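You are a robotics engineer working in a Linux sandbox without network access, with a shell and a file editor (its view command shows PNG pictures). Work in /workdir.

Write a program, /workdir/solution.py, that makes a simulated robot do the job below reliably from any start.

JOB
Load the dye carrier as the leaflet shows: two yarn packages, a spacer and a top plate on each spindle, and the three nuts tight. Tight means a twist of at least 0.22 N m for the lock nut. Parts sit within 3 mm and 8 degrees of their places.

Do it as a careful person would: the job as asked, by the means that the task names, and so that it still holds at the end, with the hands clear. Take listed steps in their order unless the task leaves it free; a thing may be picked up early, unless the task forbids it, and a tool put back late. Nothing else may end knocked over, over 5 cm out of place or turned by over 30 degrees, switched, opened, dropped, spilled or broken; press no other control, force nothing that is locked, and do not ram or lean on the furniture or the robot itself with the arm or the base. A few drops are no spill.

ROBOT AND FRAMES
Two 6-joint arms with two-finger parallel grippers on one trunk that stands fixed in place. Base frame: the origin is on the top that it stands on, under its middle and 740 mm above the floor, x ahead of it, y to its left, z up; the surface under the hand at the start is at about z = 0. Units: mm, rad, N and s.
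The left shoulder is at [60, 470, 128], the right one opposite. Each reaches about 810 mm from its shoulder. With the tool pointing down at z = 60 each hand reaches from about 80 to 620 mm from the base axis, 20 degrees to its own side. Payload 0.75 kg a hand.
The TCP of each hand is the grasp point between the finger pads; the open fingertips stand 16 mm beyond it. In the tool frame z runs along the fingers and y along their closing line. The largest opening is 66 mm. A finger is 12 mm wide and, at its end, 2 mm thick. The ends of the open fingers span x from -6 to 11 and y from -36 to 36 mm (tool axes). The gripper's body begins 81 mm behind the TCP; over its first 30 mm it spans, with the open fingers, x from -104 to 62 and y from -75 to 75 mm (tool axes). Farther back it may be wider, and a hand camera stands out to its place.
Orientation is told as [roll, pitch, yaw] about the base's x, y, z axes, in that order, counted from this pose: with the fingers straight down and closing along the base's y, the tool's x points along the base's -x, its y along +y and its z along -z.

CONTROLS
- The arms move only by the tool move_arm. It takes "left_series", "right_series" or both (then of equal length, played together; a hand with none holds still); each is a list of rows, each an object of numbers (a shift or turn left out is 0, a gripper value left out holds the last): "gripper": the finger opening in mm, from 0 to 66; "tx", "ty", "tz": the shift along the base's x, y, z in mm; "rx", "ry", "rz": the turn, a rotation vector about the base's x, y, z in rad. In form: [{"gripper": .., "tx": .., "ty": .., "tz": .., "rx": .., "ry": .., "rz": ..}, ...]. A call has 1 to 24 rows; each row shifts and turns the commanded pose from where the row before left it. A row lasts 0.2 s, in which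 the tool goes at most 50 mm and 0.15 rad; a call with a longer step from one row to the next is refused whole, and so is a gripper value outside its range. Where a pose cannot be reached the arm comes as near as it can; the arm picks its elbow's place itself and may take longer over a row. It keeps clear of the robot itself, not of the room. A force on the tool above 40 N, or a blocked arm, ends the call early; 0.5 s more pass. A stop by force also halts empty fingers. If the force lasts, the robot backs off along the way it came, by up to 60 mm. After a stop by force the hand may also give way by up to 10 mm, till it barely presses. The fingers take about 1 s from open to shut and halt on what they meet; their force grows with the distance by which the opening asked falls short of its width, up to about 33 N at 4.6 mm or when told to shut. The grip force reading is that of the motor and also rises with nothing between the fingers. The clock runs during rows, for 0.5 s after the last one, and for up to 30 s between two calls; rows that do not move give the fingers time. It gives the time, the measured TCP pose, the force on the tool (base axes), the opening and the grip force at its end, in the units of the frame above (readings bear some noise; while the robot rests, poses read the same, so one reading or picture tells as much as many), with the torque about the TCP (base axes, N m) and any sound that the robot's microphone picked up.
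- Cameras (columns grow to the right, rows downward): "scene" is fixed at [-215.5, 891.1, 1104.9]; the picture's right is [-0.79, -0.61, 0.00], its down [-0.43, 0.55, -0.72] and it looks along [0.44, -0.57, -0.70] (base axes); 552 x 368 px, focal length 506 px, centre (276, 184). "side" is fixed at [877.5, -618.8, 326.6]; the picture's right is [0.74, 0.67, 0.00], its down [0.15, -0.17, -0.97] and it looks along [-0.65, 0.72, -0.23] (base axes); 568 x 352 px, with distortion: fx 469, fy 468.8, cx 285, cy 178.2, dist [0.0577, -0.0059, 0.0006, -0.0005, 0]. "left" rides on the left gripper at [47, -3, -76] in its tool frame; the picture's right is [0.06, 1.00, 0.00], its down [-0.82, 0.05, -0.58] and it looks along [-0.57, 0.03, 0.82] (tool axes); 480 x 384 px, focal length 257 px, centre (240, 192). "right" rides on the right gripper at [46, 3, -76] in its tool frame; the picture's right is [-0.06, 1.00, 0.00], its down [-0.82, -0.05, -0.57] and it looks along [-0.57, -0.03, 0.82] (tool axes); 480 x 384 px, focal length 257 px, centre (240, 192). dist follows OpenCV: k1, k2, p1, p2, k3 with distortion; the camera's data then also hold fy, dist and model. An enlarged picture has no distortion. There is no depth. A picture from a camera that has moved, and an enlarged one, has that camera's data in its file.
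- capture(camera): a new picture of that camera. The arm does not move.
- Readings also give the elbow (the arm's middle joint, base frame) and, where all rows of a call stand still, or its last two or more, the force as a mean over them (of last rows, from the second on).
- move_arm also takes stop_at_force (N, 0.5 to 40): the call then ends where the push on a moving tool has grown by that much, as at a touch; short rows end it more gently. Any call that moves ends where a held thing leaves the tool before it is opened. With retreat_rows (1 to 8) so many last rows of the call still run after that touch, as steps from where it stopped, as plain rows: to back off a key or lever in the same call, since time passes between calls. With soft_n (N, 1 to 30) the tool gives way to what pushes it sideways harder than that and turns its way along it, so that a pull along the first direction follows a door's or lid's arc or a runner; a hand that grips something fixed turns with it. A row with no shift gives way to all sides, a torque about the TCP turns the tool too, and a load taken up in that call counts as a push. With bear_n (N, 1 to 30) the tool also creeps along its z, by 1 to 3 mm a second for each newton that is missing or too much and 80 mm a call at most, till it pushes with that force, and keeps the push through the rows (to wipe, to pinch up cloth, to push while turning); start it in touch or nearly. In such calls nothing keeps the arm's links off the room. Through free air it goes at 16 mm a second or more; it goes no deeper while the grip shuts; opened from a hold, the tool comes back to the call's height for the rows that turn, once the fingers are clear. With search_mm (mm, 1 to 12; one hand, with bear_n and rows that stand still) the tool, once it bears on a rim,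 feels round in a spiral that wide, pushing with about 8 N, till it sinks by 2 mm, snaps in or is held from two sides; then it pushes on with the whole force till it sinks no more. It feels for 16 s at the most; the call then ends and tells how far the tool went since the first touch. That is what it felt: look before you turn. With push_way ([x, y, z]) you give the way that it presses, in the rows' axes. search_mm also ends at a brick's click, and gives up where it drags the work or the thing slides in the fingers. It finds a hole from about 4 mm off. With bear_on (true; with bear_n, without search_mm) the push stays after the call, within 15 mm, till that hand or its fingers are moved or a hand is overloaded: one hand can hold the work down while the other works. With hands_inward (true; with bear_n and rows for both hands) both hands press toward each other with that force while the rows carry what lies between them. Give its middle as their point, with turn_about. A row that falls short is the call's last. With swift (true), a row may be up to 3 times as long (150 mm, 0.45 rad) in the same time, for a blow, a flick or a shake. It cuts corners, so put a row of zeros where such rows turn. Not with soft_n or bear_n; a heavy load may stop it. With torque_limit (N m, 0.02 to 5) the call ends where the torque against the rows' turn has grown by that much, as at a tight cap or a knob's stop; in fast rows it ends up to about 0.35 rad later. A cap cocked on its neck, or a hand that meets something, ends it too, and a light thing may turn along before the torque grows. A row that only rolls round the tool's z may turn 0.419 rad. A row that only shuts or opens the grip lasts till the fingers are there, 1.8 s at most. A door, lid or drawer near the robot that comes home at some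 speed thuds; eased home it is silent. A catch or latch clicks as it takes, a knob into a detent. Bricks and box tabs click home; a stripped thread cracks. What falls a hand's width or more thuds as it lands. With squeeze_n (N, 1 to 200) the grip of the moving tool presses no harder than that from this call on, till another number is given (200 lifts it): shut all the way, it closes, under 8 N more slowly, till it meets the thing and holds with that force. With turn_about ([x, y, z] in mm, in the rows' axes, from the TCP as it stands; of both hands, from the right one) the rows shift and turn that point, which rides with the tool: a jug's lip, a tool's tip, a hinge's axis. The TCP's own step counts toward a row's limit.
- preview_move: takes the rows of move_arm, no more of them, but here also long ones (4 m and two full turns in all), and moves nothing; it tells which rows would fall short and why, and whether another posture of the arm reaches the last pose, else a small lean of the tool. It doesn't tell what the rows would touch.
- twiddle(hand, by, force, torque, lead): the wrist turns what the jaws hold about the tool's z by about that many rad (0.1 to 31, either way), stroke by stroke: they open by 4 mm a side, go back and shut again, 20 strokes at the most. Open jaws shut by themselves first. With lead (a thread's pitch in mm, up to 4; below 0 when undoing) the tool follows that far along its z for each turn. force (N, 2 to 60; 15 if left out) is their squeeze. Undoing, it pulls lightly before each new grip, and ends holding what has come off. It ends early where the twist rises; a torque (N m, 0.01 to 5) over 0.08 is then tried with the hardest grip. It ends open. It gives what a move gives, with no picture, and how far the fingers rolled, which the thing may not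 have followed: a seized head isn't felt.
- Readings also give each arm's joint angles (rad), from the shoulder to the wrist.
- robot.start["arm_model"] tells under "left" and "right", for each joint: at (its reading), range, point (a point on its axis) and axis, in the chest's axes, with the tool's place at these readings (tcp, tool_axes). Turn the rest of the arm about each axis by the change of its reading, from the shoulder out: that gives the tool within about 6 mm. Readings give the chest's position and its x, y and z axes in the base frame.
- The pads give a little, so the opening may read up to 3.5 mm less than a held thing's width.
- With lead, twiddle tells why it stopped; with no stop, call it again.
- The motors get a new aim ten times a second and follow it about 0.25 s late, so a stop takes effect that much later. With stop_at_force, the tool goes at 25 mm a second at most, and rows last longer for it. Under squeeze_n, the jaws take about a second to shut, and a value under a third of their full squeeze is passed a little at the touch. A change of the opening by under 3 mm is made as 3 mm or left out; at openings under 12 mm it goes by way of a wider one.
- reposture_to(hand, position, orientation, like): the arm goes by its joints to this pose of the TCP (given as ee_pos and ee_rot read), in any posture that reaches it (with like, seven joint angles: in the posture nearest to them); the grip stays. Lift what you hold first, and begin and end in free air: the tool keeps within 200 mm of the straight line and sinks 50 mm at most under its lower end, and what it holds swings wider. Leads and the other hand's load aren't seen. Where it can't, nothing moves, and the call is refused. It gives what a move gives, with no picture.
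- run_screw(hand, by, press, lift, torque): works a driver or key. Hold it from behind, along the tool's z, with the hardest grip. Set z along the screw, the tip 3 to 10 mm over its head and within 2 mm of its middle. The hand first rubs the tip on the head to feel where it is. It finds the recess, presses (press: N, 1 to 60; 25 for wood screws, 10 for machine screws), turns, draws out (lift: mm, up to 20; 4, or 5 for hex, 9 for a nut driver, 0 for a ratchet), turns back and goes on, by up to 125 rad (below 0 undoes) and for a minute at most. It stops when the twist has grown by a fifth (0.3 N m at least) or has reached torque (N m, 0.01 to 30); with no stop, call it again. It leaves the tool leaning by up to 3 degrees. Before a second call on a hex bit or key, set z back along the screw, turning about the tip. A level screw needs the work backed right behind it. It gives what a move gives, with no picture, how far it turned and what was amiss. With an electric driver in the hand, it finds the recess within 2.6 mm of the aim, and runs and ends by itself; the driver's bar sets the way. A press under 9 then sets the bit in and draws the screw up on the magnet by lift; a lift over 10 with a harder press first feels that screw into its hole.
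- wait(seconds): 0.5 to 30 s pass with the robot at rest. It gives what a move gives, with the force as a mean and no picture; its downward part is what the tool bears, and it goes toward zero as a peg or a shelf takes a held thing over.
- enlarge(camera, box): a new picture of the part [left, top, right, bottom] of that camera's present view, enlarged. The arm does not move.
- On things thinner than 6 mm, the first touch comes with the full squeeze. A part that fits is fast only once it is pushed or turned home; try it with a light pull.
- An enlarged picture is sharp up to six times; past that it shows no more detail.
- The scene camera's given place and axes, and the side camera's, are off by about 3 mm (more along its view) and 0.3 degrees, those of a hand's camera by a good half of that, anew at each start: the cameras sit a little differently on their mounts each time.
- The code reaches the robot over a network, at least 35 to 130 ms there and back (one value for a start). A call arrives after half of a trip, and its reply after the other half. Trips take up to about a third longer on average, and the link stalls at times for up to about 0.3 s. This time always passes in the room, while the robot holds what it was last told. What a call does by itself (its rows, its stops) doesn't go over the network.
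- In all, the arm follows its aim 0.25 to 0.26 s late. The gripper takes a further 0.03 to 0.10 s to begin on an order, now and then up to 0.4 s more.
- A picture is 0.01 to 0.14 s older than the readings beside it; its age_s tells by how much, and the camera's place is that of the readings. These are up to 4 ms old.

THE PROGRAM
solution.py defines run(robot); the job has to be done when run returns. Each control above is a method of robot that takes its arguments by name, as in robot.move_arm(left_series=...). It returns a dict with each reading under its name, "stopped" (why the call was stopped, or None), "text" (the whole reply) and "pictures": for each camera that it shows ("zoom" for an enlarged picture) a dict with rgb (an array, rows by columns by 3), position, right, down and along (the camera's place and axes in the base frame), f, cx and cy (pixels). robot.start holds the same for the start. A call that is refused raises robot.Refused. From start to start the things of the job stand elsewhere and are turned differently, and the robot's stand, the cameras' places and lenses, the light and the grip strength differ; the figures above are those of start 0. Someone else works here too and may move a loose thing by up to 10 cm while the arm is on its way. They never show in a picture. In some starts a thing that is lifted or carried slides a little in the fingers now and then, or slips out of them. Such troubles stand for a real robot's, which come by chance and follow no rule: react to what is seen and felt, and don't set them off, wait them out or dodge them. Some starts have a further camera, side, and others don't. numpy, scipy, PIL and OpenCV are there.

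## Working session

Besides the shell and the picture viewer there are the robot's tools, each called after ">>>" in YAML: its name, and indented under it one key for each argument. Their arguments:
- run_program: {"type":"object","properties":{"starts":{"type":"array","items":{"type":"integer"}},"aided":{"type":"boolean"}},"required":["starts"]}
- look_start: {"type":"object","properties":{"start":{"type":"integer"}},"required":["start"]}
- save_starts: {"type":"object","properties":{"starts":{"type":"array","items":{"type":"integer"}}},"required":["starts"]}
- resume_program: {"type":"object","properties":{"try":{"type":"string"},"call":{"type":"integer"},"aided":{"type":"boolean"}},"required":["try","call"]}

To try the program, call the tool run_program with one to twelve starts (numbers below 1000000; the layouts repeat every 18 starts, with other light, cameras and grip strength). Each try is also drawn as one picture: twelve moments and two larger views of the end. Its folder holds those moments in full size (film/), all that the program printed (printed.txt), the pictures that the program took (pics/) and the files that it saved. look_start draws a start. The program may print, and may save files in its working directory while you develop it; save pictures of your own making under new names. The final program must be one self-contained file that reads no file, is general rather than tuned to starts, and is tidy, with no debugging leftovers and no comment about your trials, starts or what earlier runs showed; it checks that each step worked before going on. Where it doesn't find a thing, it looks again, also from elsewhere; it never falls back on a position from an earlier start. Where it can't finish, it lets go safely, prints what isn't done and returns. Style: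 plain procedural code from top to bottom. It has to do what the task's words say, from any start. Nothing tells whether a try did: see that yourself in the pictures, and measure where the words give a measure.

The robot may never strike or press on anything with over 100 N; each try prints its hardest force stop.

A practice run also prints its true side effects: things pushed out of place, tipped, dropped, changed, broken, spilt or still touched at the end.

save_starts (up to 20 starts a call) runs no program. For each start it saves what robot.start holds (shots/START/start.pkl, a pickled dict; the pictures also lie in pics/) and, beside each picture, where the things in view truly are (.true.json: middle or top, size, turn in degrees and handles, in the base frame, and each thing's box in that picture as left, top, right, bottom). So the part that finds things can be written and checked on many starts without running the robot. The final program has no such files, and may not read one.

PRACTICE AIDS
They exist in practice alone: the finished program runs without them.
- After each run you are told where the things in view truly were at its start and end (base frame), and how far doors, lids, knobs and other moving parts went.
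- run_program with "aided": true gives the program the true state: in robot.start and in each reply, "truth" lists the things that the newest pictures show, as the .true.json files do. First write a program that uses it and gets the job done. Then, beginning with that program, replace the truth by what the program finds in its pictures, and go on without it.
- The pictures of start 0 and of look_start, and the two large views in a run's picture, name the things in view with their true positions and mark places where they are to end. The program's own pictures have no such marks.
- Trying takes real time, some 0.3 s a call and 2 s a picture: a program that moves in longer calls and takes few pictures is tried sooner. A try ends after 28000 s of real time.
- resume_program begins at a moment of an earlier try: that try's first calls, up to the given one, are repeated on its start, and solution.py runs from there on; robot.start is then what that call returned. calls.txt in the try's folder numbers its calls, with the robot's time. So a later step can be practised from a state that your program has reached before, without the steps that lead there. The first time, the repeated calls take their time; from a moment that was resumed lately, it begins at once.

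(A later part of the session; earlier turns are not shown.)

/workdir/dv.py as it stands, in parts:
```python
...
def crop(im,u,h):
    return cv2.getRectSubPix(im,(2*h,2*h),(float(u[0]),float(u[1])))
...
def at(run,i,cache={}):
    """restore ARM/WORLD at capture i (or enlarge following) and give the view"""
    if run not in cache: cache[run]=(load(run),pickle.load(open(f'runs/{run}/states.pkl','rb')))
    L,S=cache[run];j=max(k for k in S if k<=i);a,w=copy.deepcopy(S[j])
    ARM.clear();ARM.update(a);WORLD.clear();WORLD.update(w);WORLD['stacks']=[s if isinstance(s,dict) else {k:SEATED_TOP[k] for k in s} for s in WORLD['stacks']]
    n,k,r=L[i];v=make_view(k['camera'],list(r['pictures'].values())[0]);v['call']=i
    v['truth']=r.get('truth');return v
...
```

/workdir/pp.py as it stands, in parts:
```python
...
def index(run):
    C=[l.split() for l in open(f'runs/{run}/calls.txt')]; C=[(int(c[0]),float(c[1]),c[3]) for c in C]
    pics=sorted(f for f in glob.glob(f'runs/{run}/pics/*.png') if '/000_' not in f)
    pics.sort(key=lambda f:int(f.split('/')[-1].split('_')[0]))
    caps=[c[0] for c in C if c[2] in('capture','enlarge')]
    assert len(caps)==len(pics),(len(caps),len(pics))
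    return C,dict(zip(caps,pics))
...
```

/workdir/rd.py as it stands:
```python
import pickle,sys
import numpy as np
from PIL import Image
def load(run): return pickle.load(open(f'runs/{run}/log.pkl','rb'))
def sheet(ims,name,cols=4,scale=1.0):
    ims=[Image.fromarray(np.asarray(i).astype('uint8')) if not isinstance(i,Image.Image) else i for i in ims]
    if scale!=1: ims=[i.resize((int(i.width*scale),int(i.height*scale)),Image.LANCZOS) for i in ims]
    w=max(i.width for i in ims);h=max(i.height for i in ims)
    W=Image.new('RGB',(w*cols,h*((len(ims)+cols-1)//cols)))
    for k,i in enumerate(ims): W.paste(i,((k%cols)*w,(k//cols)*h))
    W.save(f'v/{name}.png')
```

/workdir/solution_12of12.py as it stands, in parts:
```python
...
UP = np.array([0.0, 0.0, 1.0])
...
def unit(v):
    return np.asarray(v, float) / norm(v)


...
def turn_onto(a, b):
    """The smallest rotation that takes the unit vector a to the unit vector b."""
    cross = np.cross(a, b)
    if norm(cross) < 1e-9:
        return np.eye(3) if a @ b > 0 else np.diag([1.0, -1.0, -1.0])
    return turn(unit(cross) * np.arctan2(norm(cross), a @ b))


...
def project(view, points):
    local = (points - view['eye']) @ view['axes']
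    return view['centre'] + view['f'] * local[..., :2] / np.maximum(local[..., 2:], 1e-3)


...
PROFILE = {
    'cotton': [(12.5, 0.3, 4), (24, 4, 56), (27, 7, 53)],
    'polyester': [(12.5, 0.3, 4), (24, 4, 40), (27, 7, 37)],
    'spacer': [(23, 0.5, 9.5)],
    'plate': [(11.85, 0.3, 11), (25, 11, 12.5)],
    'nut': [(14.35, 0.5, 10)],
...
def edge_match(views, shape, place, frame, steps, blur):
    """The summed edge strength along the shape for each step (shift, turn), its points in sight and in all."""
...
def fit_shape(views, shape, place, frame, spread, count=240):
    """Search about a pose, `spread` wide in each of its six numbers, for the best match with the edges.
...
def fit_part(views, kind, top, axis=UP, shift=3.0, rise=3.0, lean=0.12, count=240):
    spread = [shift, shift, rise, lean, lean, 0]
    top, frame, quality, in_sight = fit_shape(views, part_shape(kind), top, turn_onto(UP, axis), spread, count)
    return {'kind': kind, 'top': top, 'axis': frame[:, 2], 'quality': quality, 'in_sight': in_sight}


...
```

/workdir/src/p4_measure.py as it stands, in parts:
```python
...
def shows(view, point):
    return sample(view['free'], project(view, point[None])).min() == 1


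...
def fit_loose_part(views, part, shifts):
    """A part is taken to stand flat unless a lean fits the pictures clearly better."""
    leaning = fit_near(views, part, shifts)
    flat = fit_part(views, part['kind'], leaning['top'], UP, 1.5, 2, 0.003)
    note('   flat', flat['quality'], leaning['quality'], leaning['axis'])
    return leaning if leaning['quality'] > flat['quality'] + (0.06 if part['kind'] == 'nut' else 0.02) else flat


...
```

View /workdir/v/ly_029_start6007.png

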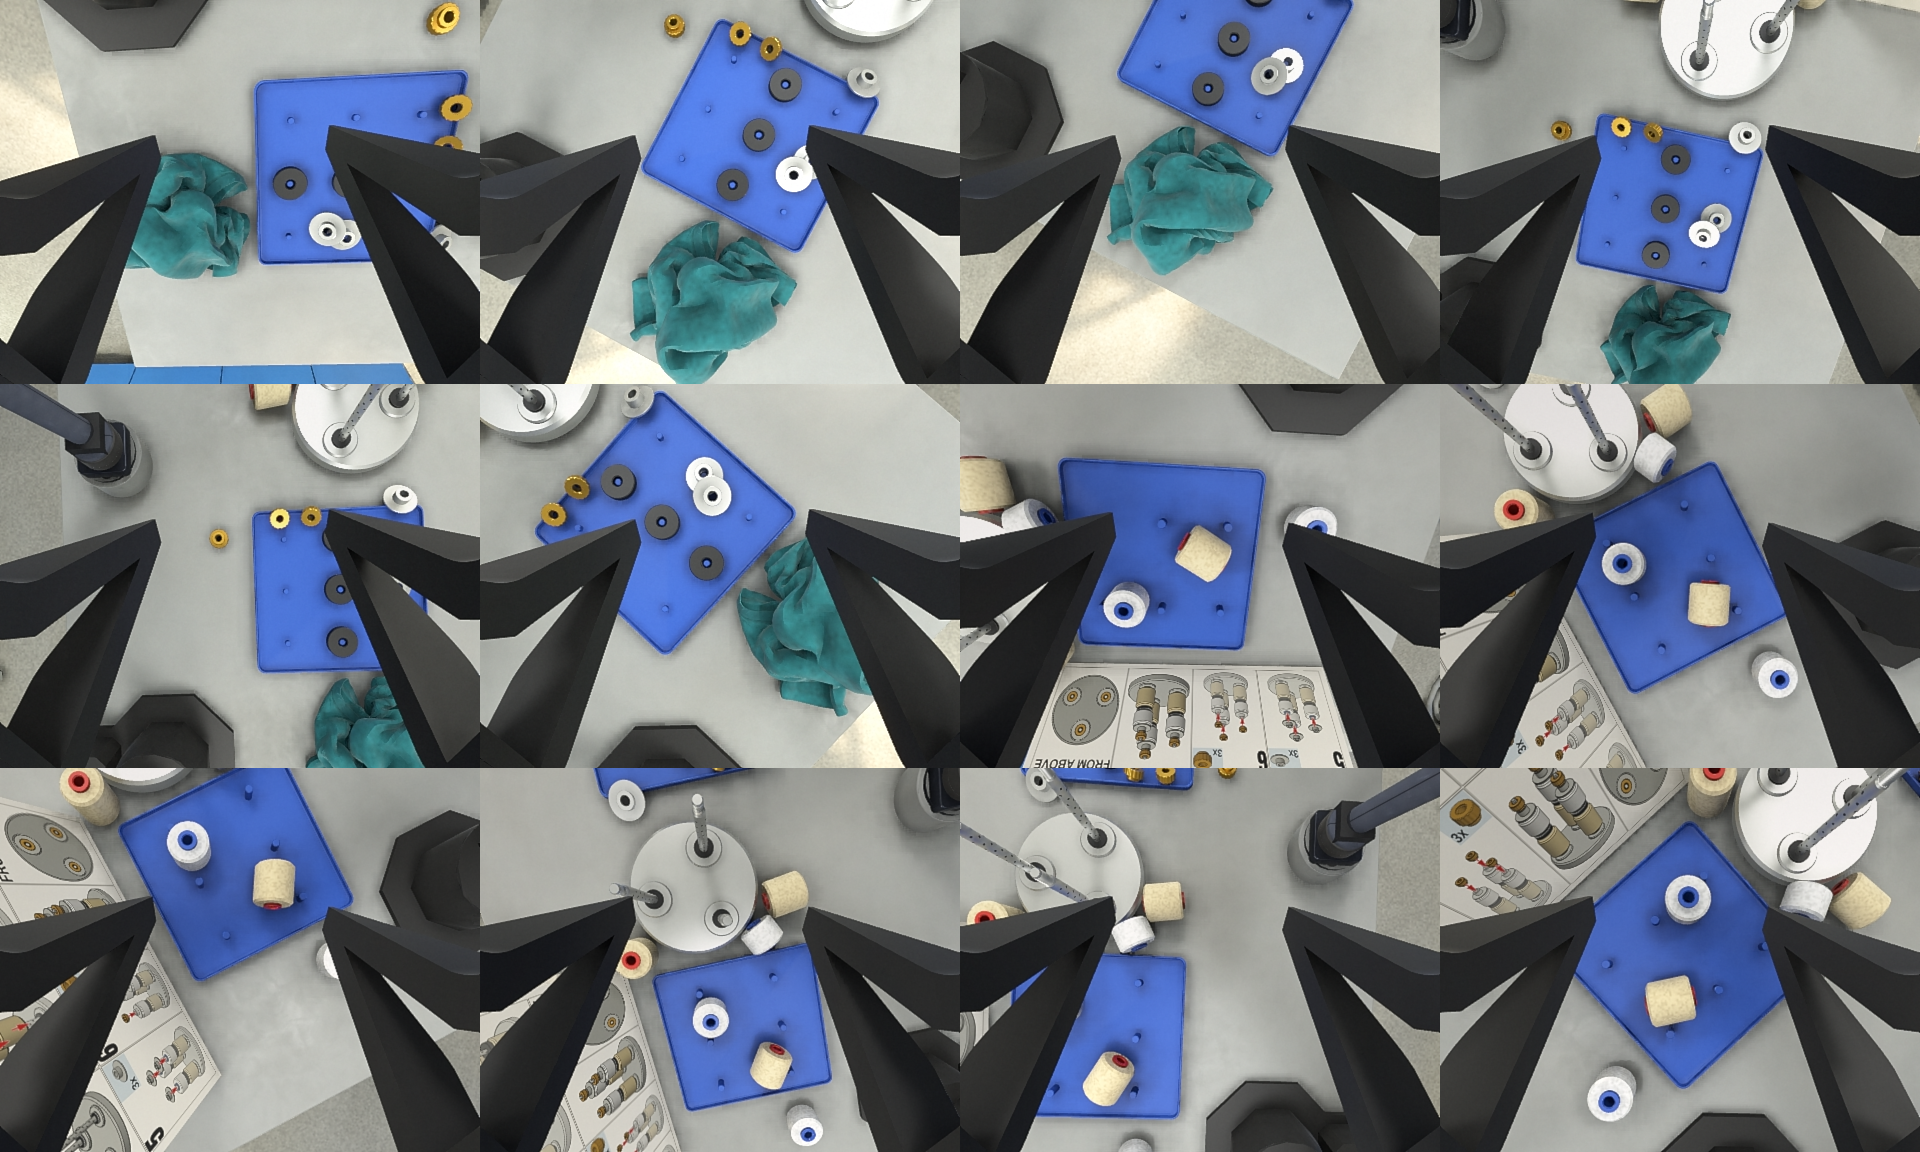

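View /workdir/v/ly_029_start10006.png

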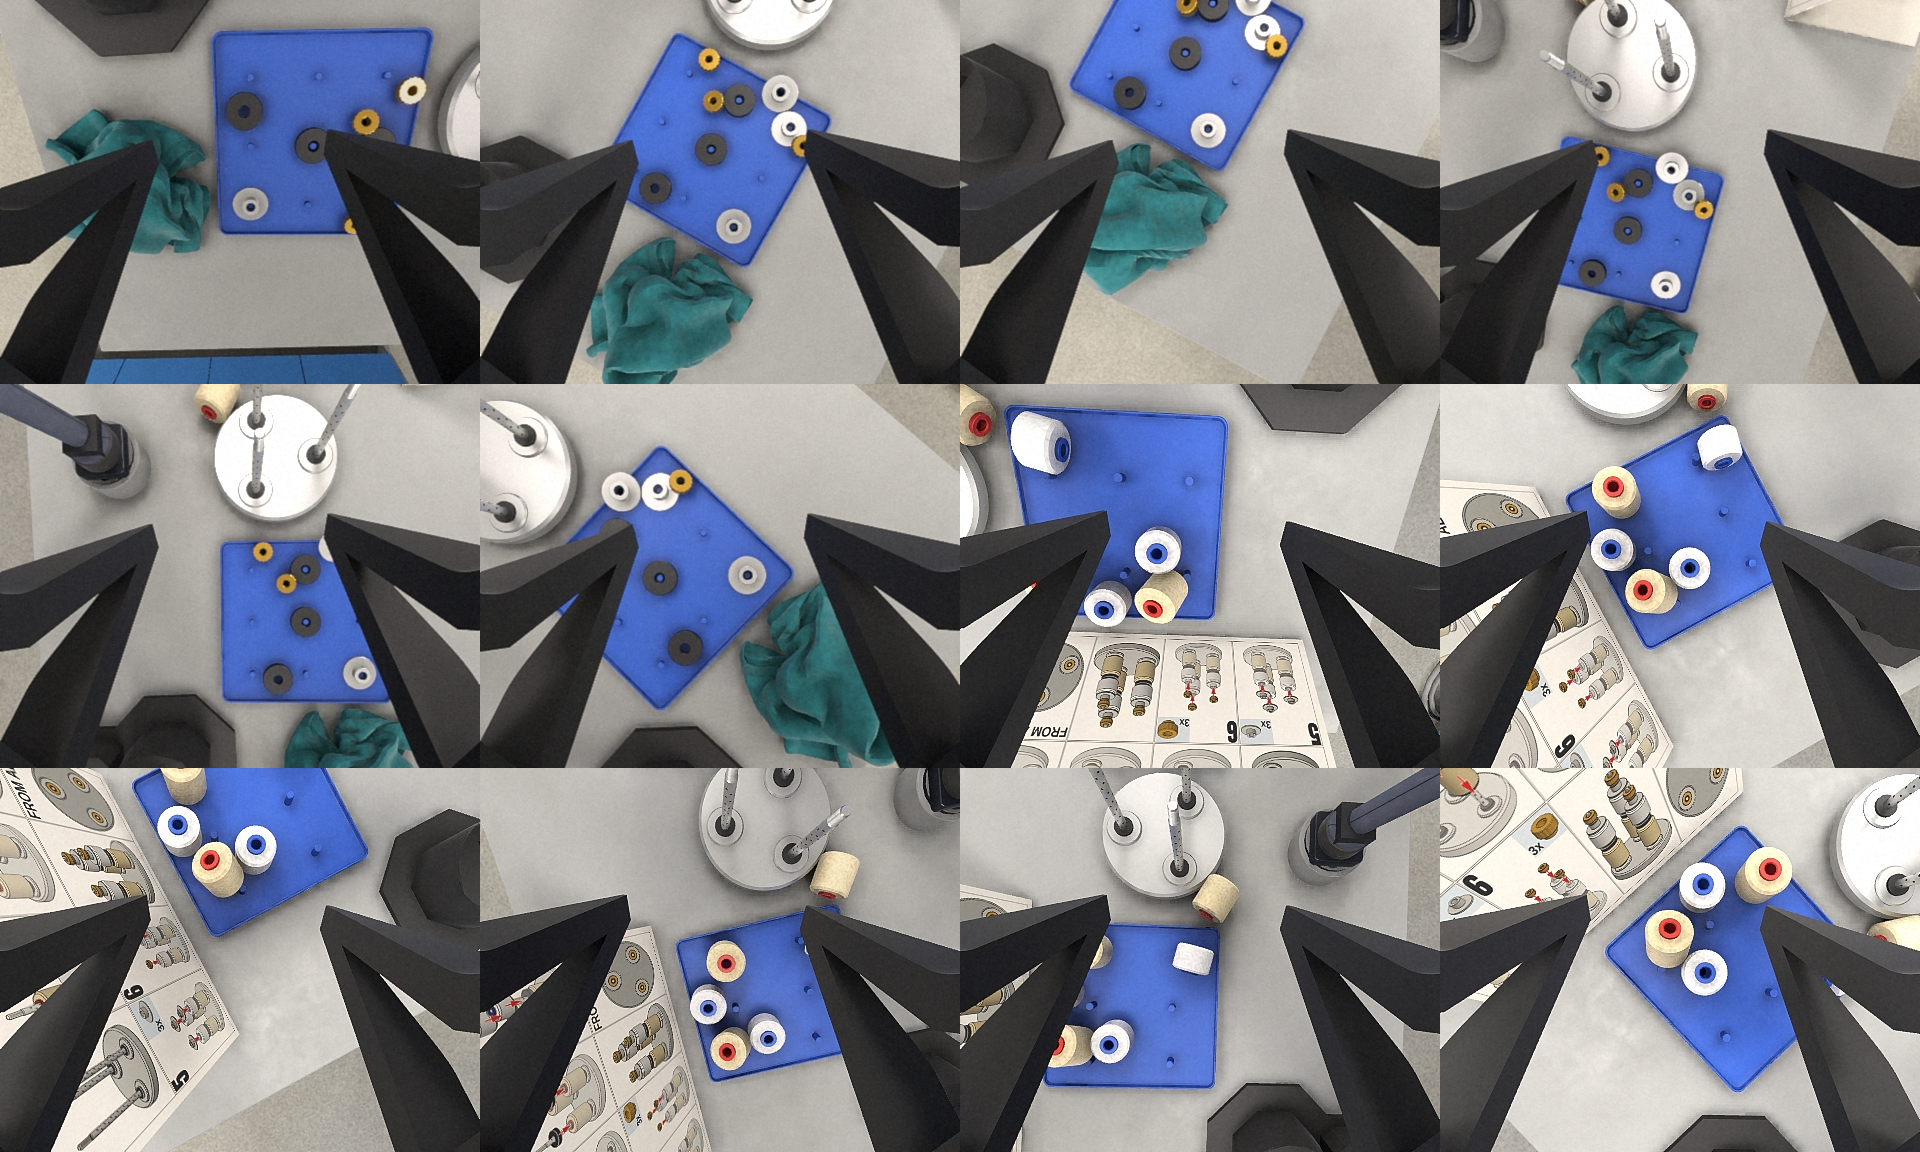

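```bash
cd /workdir; export PYTHONPATH=$PYTHONPATH:/workdir OMP_NUM_THREADS=1 OPENBLAS_NUM_THREADS=1; cp -r src src_v7
cat > t_ly1.py <<'E'
from dv import *
run='029_start6007'
v=at(run,277);ims=[]
for i in (277,280,286,289):
    v=at(run,i)
    for c in ([152,-125,8],[294,-98,17],[246,-99,15]):
        u=project(v,np.array(c,float))
        if shows(v,np.array(c,float)): ims.append(cv2.resize(crop(v['rgb'],u,30),None,fx=6,fy=6,interpolation=cv2.INTER_CUBIC).clip(0,255))
sheet(ims,'nutz',cols=4)
E
python3 t_ly1.py
```

```text
(no output)
```

View /workdir/v/nutz.png

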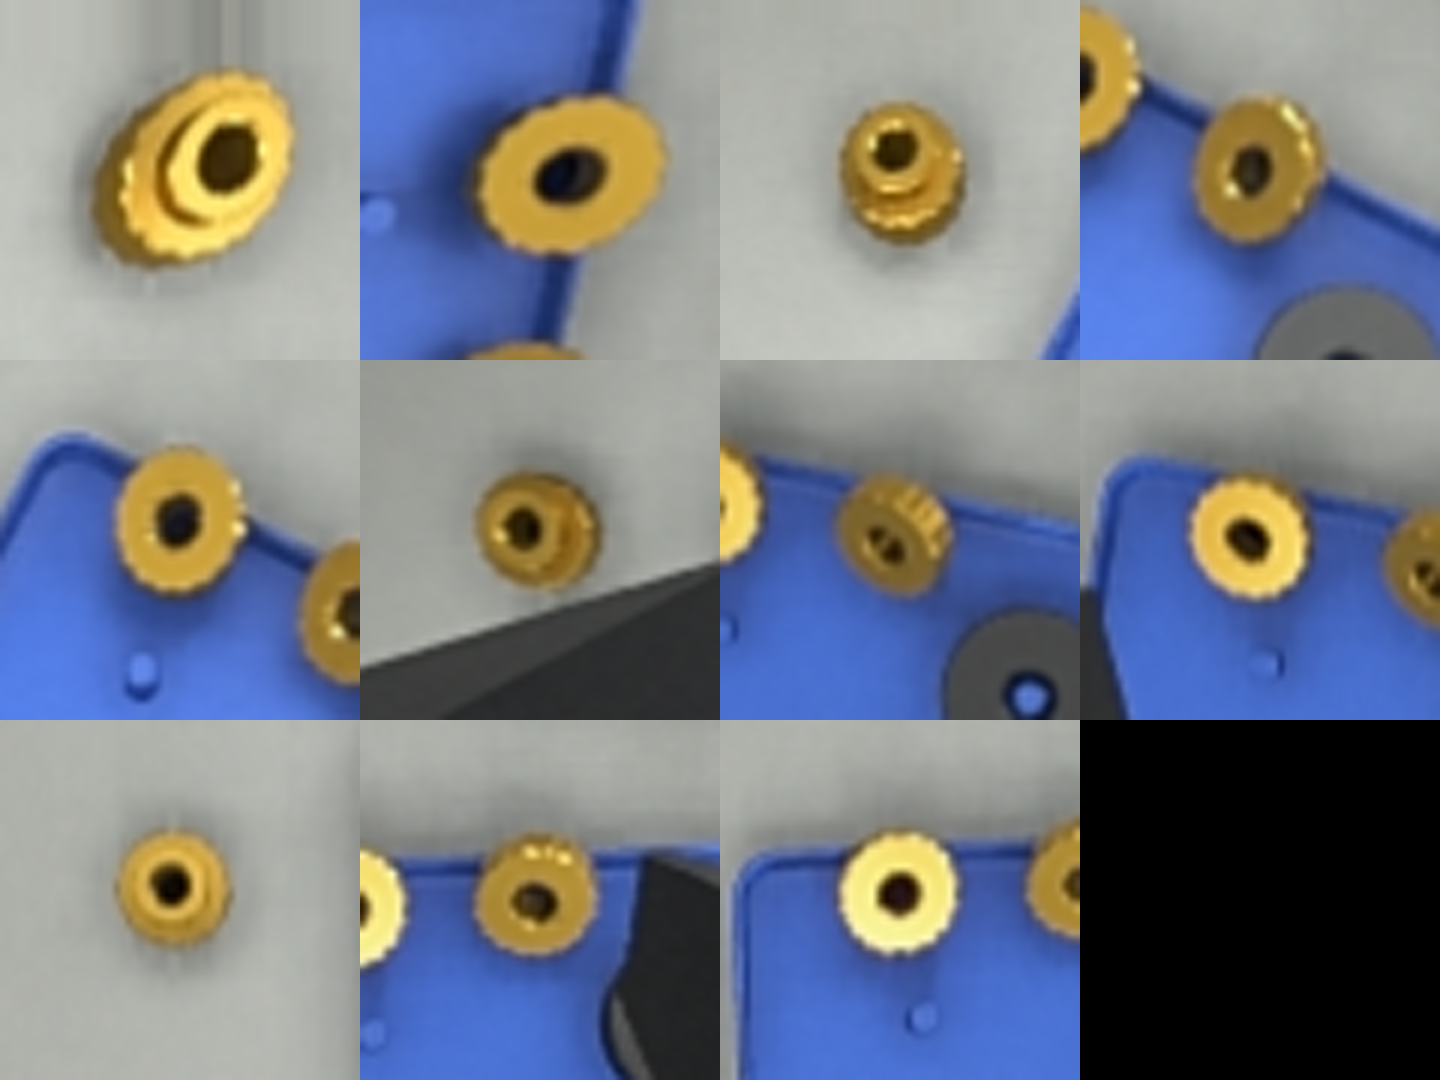

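```bash
cd /workdir; export PYTHONPATH=$PYTHONPATH:/workdir OMP_NUM_THREADS=1 OPENBLAS_NUM_THREADS=1
cat > t_ly2.py <<'E'
from dv import *
run='029_start6007'
V=[at(run,i) for i in (277,280,283,286,289,292)]
c=np.array([152,-125,7.5]);V=[v for v in V if shows(v,c)];print(len(V))
for kn in (9,10,10.5):
  for r in (9,9.5,10,10.5,11):
    PROFILE['nut']=[(14.35,0.5,kn),(r,kn,14.7)]
    f=fit_part(V,'nut',c-7.5*UP,-UP,2,2,0.01);g=fit_part(V,'nut',c+7.5*UP,UP,2,4,0.1)
    print(kn,r,f['top'],round(f['quality'],3),g['top'],g['axis'],round(g['quality'],3))
E
python3 t_ly2.py
```

```text
4
9 9 [ 150.84 -122.2     0.92] 0.55 [ 150.57 -122.42   11.04] [-0.02 -0.06  1.  ] 0.56
9 9.5 [ 150.85 -122.21    1.08] 0.555 [ 150.57 -122.42   11.04] [-0.02 -0.06  1.  ] 0.56
9 10 [ 150.83 -122.19    1.03] 0.553 [ 150.57 -122.42   11.04] [-0.02 -0.06  1.  ] 0.56
9 10.5 [ 150.84 -122.14    0.91] 0.544 [ 150.57 -122.42   11.04] [-0.02 -0.06  1.  ] 0.56
9 11 [ 150.8  -122.07    0.6 ] 0.538 [ 150.52 -122.31   10.82] [-0.02 -0.05  1.  ] 0.561
10 9 [ 150.79 -122.24    0.35] 0.549 [ 150.61 -122.45   11.4 ] [-0.02 -0.07  1.  ] 0.564
10 9.5 [ 150.83 -122.23    0.58] 0.553 [ 150.61 -122.45   11.4 ] [-0.02 -0.07  1.  ] 0.564
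10 10 [ 150.84 -122.24    0.78] 0.55 [ 150.61 -122.45   11.4 ] [-0.02 -0.07  1.  ] 0.564
10 10.5 [ 150.83 -122.2     0.6 ] 0.546 [ 150.61 -122.45   11.4 ] [-0.02 -0.07  1.  ] 0.564
10 11 [ 150.77 -122.07    0.25] 0.543 [ 150.61 -122.45   11.4 ] [-0.02 -0.07  1.  ] 0.564
10.5 9 [ 150.78 -122.25    0.1 ] 0.546 [ 150.65 -122.54   11.78] [-0.03 -0.07  1.  ] 0.563
10.5 9.5 [ 150.83 -122.25    0.37] 0.549 [ 150.65 -122.54   11.78] [-0.03 -0.07  1.  ] 0.563
10.5 10 [ 150.87 -122.24    0.57] 0.547 [ 150.65 -122.54   11.78] [-0.03 -0.07  1.  ] 0.563
10.5 10.5 [ 150.85 -122.21    0.4 ] 0.543 [ 150.65 -122.54   11.78] [-0.03 -0.07  1.  ] 0.563
10.5 11 [ 150.76 -122.11    0.12] 0.542 [ 150.65 -122.54   11.78] [-0.03 -0.07  1.  ] 0.563
```

```bash
cd /workdir; export PYTHONPATH=$PYTHONPATH:/workdir OMP_NUM_THREADS=1 OPENBLAS_NUM_THREADS=1; ls runs/*/states.pkl | tr '\n' ' '; grep -n "nut" runs/024_start*/notes.txt | grep -E "LOAD|fit" | head -30
```

```text
runs/014_start18/states.pkl runs/015_start18/states.pkl runs/016_start18/states.pkl runs/016_start23/states.pkl runs/016_start30/states.pkl runs/016_start33/states.pkl runs/017_start18/states.pkl runs/018_start18/states.pkl runs/019_start33/states.pkl runs/020_start33/states.pkl runs/021_start33/states.pkl runs/022_start37/states.pkl runs/022_start41/states.pkl runs/022_start48/states.pkl runs/022_start51/states.pkl runs/023_start56/states.pkl runs/023_start61/states.pkl runs/023_start63/states.pkl runs/023_start67/states.pkl runs/024_start72/states.pkl runs/024_start75/states.pkl runs/024_start76/states.pkl runs/024_start78/states.pkl runs/024_start80/states.pkl runs/024_start86/states.pkl runs/024_start88/states.pkl runs/024_start89/states.pkl runs/029_start10006/states.pkl runs/029_start118/states.pkl runs/029_start3003/states.pkl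 runs/029_start6007/states.pkl runs/024_start72/notes.txt:413:474 742 LOAD nut 0 6.27 right [ 251.19 -229.62   21.07] 33.00 4.06
runs/024_start72/notes.txt:415:479 757   fit nut [ 250.43 -230.47   18.94] [0. 0. 1.] 0.60 1.00
runs/024_start72/notes.txt:417:482 760   fit nut [ 250.76 -229.8    21.39] [0. 0. 1.] 0.56 1.00
runs/024_start72/notes.txt:420:487 766   fit nut [ 251.24 -227.53  109.07] [-0.01 -0.    1.  ] 0.56 1.00
runs/024_start72/notes.txt:423:491 772   fit nut [367.66   1.07 226.06] [-0.01  0.    1.  ] 0.64 0.98
runs/024_start72/notes.txt:426:494 782   fit nut [389.05  56.71 203.03] [0.   0.01 1.  ] 0.66 0.99
runs/024_start72/notes.txt:430:497 785   fit nut [387.03  56.55 202.25] [0. 0. 1.] 0.67 1.00
runs/024_start72/notes.txt:434:500 789   fit nut [387.15  55.36 202.69] [0. 0. 1.] 0.66 1.00
runs/024_start72/notes.txt:438:503 792   fit nut [389.04  54.56 203.55] [-0.  0.  1.] 0.65 0.99
runs/024_start72/notes.txt:442:506 796   fit nut [389.48  54.32 195.08] [-0.02 -0.02  1.  ] 0.60 0.99
runs/024_start72/notes.txt:445:513 816   fit nut [348.05  12.37 230.06] [ 0.02 -0.01  1.  ] 0.69 0.95
runs/024_start72/notes.txt:448:516 822   fit nut [389.3   55.35 205.55] [0. 0. 1.] 0.68 0.99
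runs/024_start72/notes.txt:452:519 826   fit nut [389.09  55.63 186.07] [0.05 0.04 1.  ] 0.56 0.99
runs/024_start72/notes.txt:455:523 830   fit nut [388.44  55.46 185.66] [0.   0.03 1.  ] 0.60 0.98
runs/024_start72/notes.txt:456:523 830 LOAD nut 1 4.35 right [ 193.9  -143.     15.41] 30.00 3.14
runs/024_start72/notes.txt:459:528 843   fit nut [ 193.13 -143.03   15.49] [0. 0. 1.] 0.57 1.00
runs/024_start72/notes.txt:461:531 846   fit nut [ 193.2  -142.97   15.97] [0. 0. 1.] 0.54 1.00
runs/024_start72/notes.txt:464:536 853   fit nut [ 196.08 -142.73  104.51] [-0.01 -0.01  1.  ] 0.59 1.00
runs/024_start72/notes.txt:467:540 858   fit nut [286.25  33.46 226.58] [-0.    0.01  1.  ] 0.64 1.00
runs/024_start72/notes.txt:470:543 867   fit nut [295.93  92.59 200.98] [ 0.01 -0.02  1.  ] 0.66 1.00
runs/024_start72/notes.txt:474:546 870   fit nut [294.91  94.01 202.37] [-0.04  0.07  1.  ] 0.49 0.99
runs/024_start72/notes.txt:478:549 874   fit nut [294.63  92.84 203.69] [ 0.03 -0.06  1.  ] 0.63 1.00
runs/024_start72/notes.txt:482:552 878   fit nut [296.17  92.43 205.75] [-0.   -0.01  1.  ] 0.65 1.00
runs/024_start72/notes.txt:486:555 882   fit nut [295.43  93.61 203.35] [-0.02  0.09  1.  ] 0.51 0.97
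runs/024_start72/notes.txt:490:558 886   fit nut [294.1   93.32 200.78] [ 0.01 -0.06  1.  ] 0.62 1.00
runs/024_start72/notes.txt:494:561 889   fit nut [294.17  93.4  197.85] [ 0.01 -0.1   1.  ] 0.62 1.00
runs/024_start72/notes.txt:496:566 894   fit nut [284.12  34.2  227.13] [-0.  0.  1.] 0.65 1.00
runs/024_start72/notes.txt:499:569 903   fit nut [293.97  94.18 203.39] [0. 0. 1.] 0.65 1.00
runs/024_start72/notes.txt:503:572 906   fit nut [293.99  94.28 201.04] [0.   0.01 1.  ] 0.66 1.00
runs/024_start72/notes.txt:507:575 910   fit nut [294.43  92.11 202.94] [0.01 0.01 1.  ] 0.65 0.99
```

```bash
cd /workdir; export PYTHONPATH=$PYTHONPATH:/workdir OMP_NUM_THREADS=1 OPENBLAS_NUM_THREADS=1
cat > t_ly3.py <<'E'
from dv import *
import dv,re
NECK=([(0,0,-1,9.5,0,4.7)],[])
def neck(views,p): return fit_shape(views,([],[(0,0,4.7,9.5)]),p['top'],turn_onto(UP,p['axis']),[.5,.5,1,0,0,0],80)[2], fit_shape(views,NECK,p['top'],turn_onto(UP,p['axis']),[.5,.5,1,0,0,0],80)[2]
run='029_start6007'
V=[at(run,i) for i in (277,280,283,286,289,292)]
for c in ([152,-125,11],[246,-99,22]):
    c=np.array(c,float);W=[v for v in V if shows(v,c)]
    p=fit_loose_part(W,{'kind':'nut','top':c,'axis':UP},(3,));print(p,neck(W,p),[np.round(neck([w],p),2) for w in W])
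for run in sorted(glob.glob('runs/024*')):
    run=run[5:];txt=open(f'runs/{run}/notes.txt').read()
    out=[]
    for m in re.finditer(r'^ *(\d+) +\d+ +fit nut \[(.*?)\] \[(.*?)\]',txt,re.M):
        top=np.array(m[2].split(),float)
        if top[2]<30:
            v=at(run,int(m[1]));out.append(neck([v],{'top':top,'axis':unit(np.array(m[3].split(),float))}))
    print(run,np.array(out).T)
    dv.at.__defaults__[0].clear()
E
python3 t_ly3.py
```

```text
{'kind': 'nut', 'top': array([ 150.6 , -122.19,   11.19]), 'axis': array([ 0., -0.,  1.]), 'quality': np.float64(0.5595255819353737), 'in_sight': np.float32(1.0)} (np.float64(0.4172913885296324), np.float64(0.4328919700977997)) [array([0.57, 0.62]), array([0.5 , 0.49]), array([0.41, 0.42]), array([0.22, 0.24])]
{'kind': 'nut', 'top': array([245.35, -99.87,  23.7 ]), 'axis': array([ 0.03, -0.35,  0.94]), 'quality': np.float64(0.6014207893753554), 'in_sight': np.float32(1.0)} (np.float64(0.2623281929447515), np.float64(0.3100530618568718)) [array([0.29, 0.26]), array([0.33, 0.32]), array([0.27, 0.16]), array([0.13, 0.21]), array([0.36, 0.31])]
024_start72 [[ 0.29  0.01  0.    0.01 -0.    0.01]
 [ 0.25  0.01  0.23  0.01  0.21  0.01]]
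024_start75 [[ 0.29  0.01  0.29 -0.    0.33 -0.02]
 [ 0.27  0.01  0.25 -0.    0.32 -0.02]]
024_start76 [[-0.   -0.01  0.26  0.01  0.27 -0.03]
 [ 0.22 -0.01  0.21  0.01  0.26 -0.03]]
024_start78 [[ 0.23 -0.01 -0.02  0.35  0.26  0.  ]
 [ 0.3  -0.01 -0.02  0.24  0.23  0.  ]]
024_start80 [[ 0.25 -0.05 -0.    0.3   0.01  0.25]
 [ 0.24 -0.05 -0.    0.24  0.01  0.22]]
024_start86 [[ 0.25 -0.03 -0.    0.24  0.12  0.01 -0.02 -0.02  0.01  0.32 -0.02 -0.01  0.25]
 [ 0.27 -0.03 -0.    0.21  0.12  0.01 -0.02 -0.    0.01  0.33 -0.02 -0.01  0.24]]
024_start88 [[-0.    0.27  0.24  0.    0.02  0.04]
 [-0.    0.19  0.23  0.    0.02  0.09]]
024_start89 [[-0.01  0.26  0.01  0.01 -0.01  0.25]
 [-0.01  0.23  0.2   0.01 -0.01  0.18]]
```

```bash
cd /workdir; export PYTHONPATH=$PYTHONPATH:/workdir OMP_NUM_THREADS=1 OPENBLAS_NUM_THREADS=1
python3 - <<'E'
s=open('t_ly3.py').read()
a=s.index('def neck');b=s.index('\n',a)
s=s[:a]+'''def neck(views,p):
    steps=np.array([(0,0,z,0,0,0) for z in (-1.5,-.7,0,.7,1.5)])
    r=[edge_match(views,sh,p['top'],turn_onto(UP,p['axis']),steps,1.0) for sh in (([],[(0,0,4.2,9.5)]),([],[(0,0,4.2,9.5),(0,0,-.5,9.5)]))]
    return np.array([x[0][2]/max(x[1],1) for x in r]+[r[0][0].max()/r[0][1]])'''+s[b:]
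open('t_ly3.py','w').write(s)
E
python3 t_ly3.py
```

```text
{'kind': 'nut', 'top': array([ 150.6 , -122.19,   11.19]), 'axis': array([ 0., -0.,  1.]), 'quality': np.float64(0.5595255819353737), 'in_sight': np.float32(1.0)} [0.4  0.38 0.41] [array([0.52, 0.52, 0.55]), array([0.5 , 0.43, 0.5 ]), array([0.39, 0.37, 0.41]), array([0.2 , 0.2 , 0.21])]
{'kind': 'nut', 'top': array([245.35, -99.87,  23.7 ]), 'axis': array([ 0.03, -0.35,  0.94]), 'quality': np.float64(0.6014207893753554), 'in_sight': np.float32(1.0)} [0.07 0.05 0.12] [array([0.02, 0.01, 0.06]), array([0.05, 0.04, 0.11]), array([0.13, 0.08, 0.15]), array([0.07, 0.05, 0.08]), array([0.09, 0.06, 0.22])]
024_start72 [[ 0.03  0.01 -0.03 -0.04 -0.   -0.  ]
 [ 0.02  0.01 -0.03 -0.05 -0.    0.  ]
 [ 0.03  0.01 -0.02 -0.03 -0.   -0.  ]]
024_start75 [[-0.01  0.   -0.01 -0.02 -0.01 -0.04]
 [-0.01  0.   -0.01 -0.01 -0.01 -0.03]
 [-0.01  0.01 -0.01 -0.01 -0.01 -0.04]]
024_start76 [[-0.   -0.01  0.    0.   -0.02 -0.03]
 [ 0.   -0.01 -0.   -0.   -0.02 -0.03]
 [-0.   -0.01  0.    0.01 -0.02 -0.03]]
024_start78 [[-0.02 -0.01 -0.02  0.02 -0.01 -0.01]
 [-0.02 -0.01 -0.02  0.01 -0.   -0.01]
 [-0.01 -0.01 -0.02  0.07 -0.01 -0.  ]]
024_start80 [[ 0.01 -0.05 -0.    0.    0.01 -0.  ]
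 [ 0.02 -0.05 -0.    0.    0.   -0.01]
 [ 0.02 -0.05 -0.    0.01  0.01  0.01]]
024_start86 [[-0.03 -0.05 -0.   -0.    0.   -0.   -0.02 -0.02  0.01 -0.   -0.02 -0.01  0.03]
 [-0.02 -0.05 -0.   -0.01  0.   -0.   -0.02 -0.01  0.01  0.   -0.02 -0.01  0.02]
 [-0.03 -0.05 -0.   -0.    0.   -0.   -0.02 -0.01  0.01  0.   -0.02 -0.    0.05]]
024_start88 [[-0.01  0.01  0.03  0.    0.02  0.03]
 [-0.01 -0.    0.04  0.    0.02  0.04]
 [-0.    0.03  0.04  0.    0.02  0.04]]
024_start89 [[-0.01 -0.02  0.01 -0.   -0.01 -0.03]
 [-0.01 -0.02 -0.   -0.   -0.01 -0.03]
 [-0.01 -0.01  0.01  0.   -0.01 -0.02]]
```

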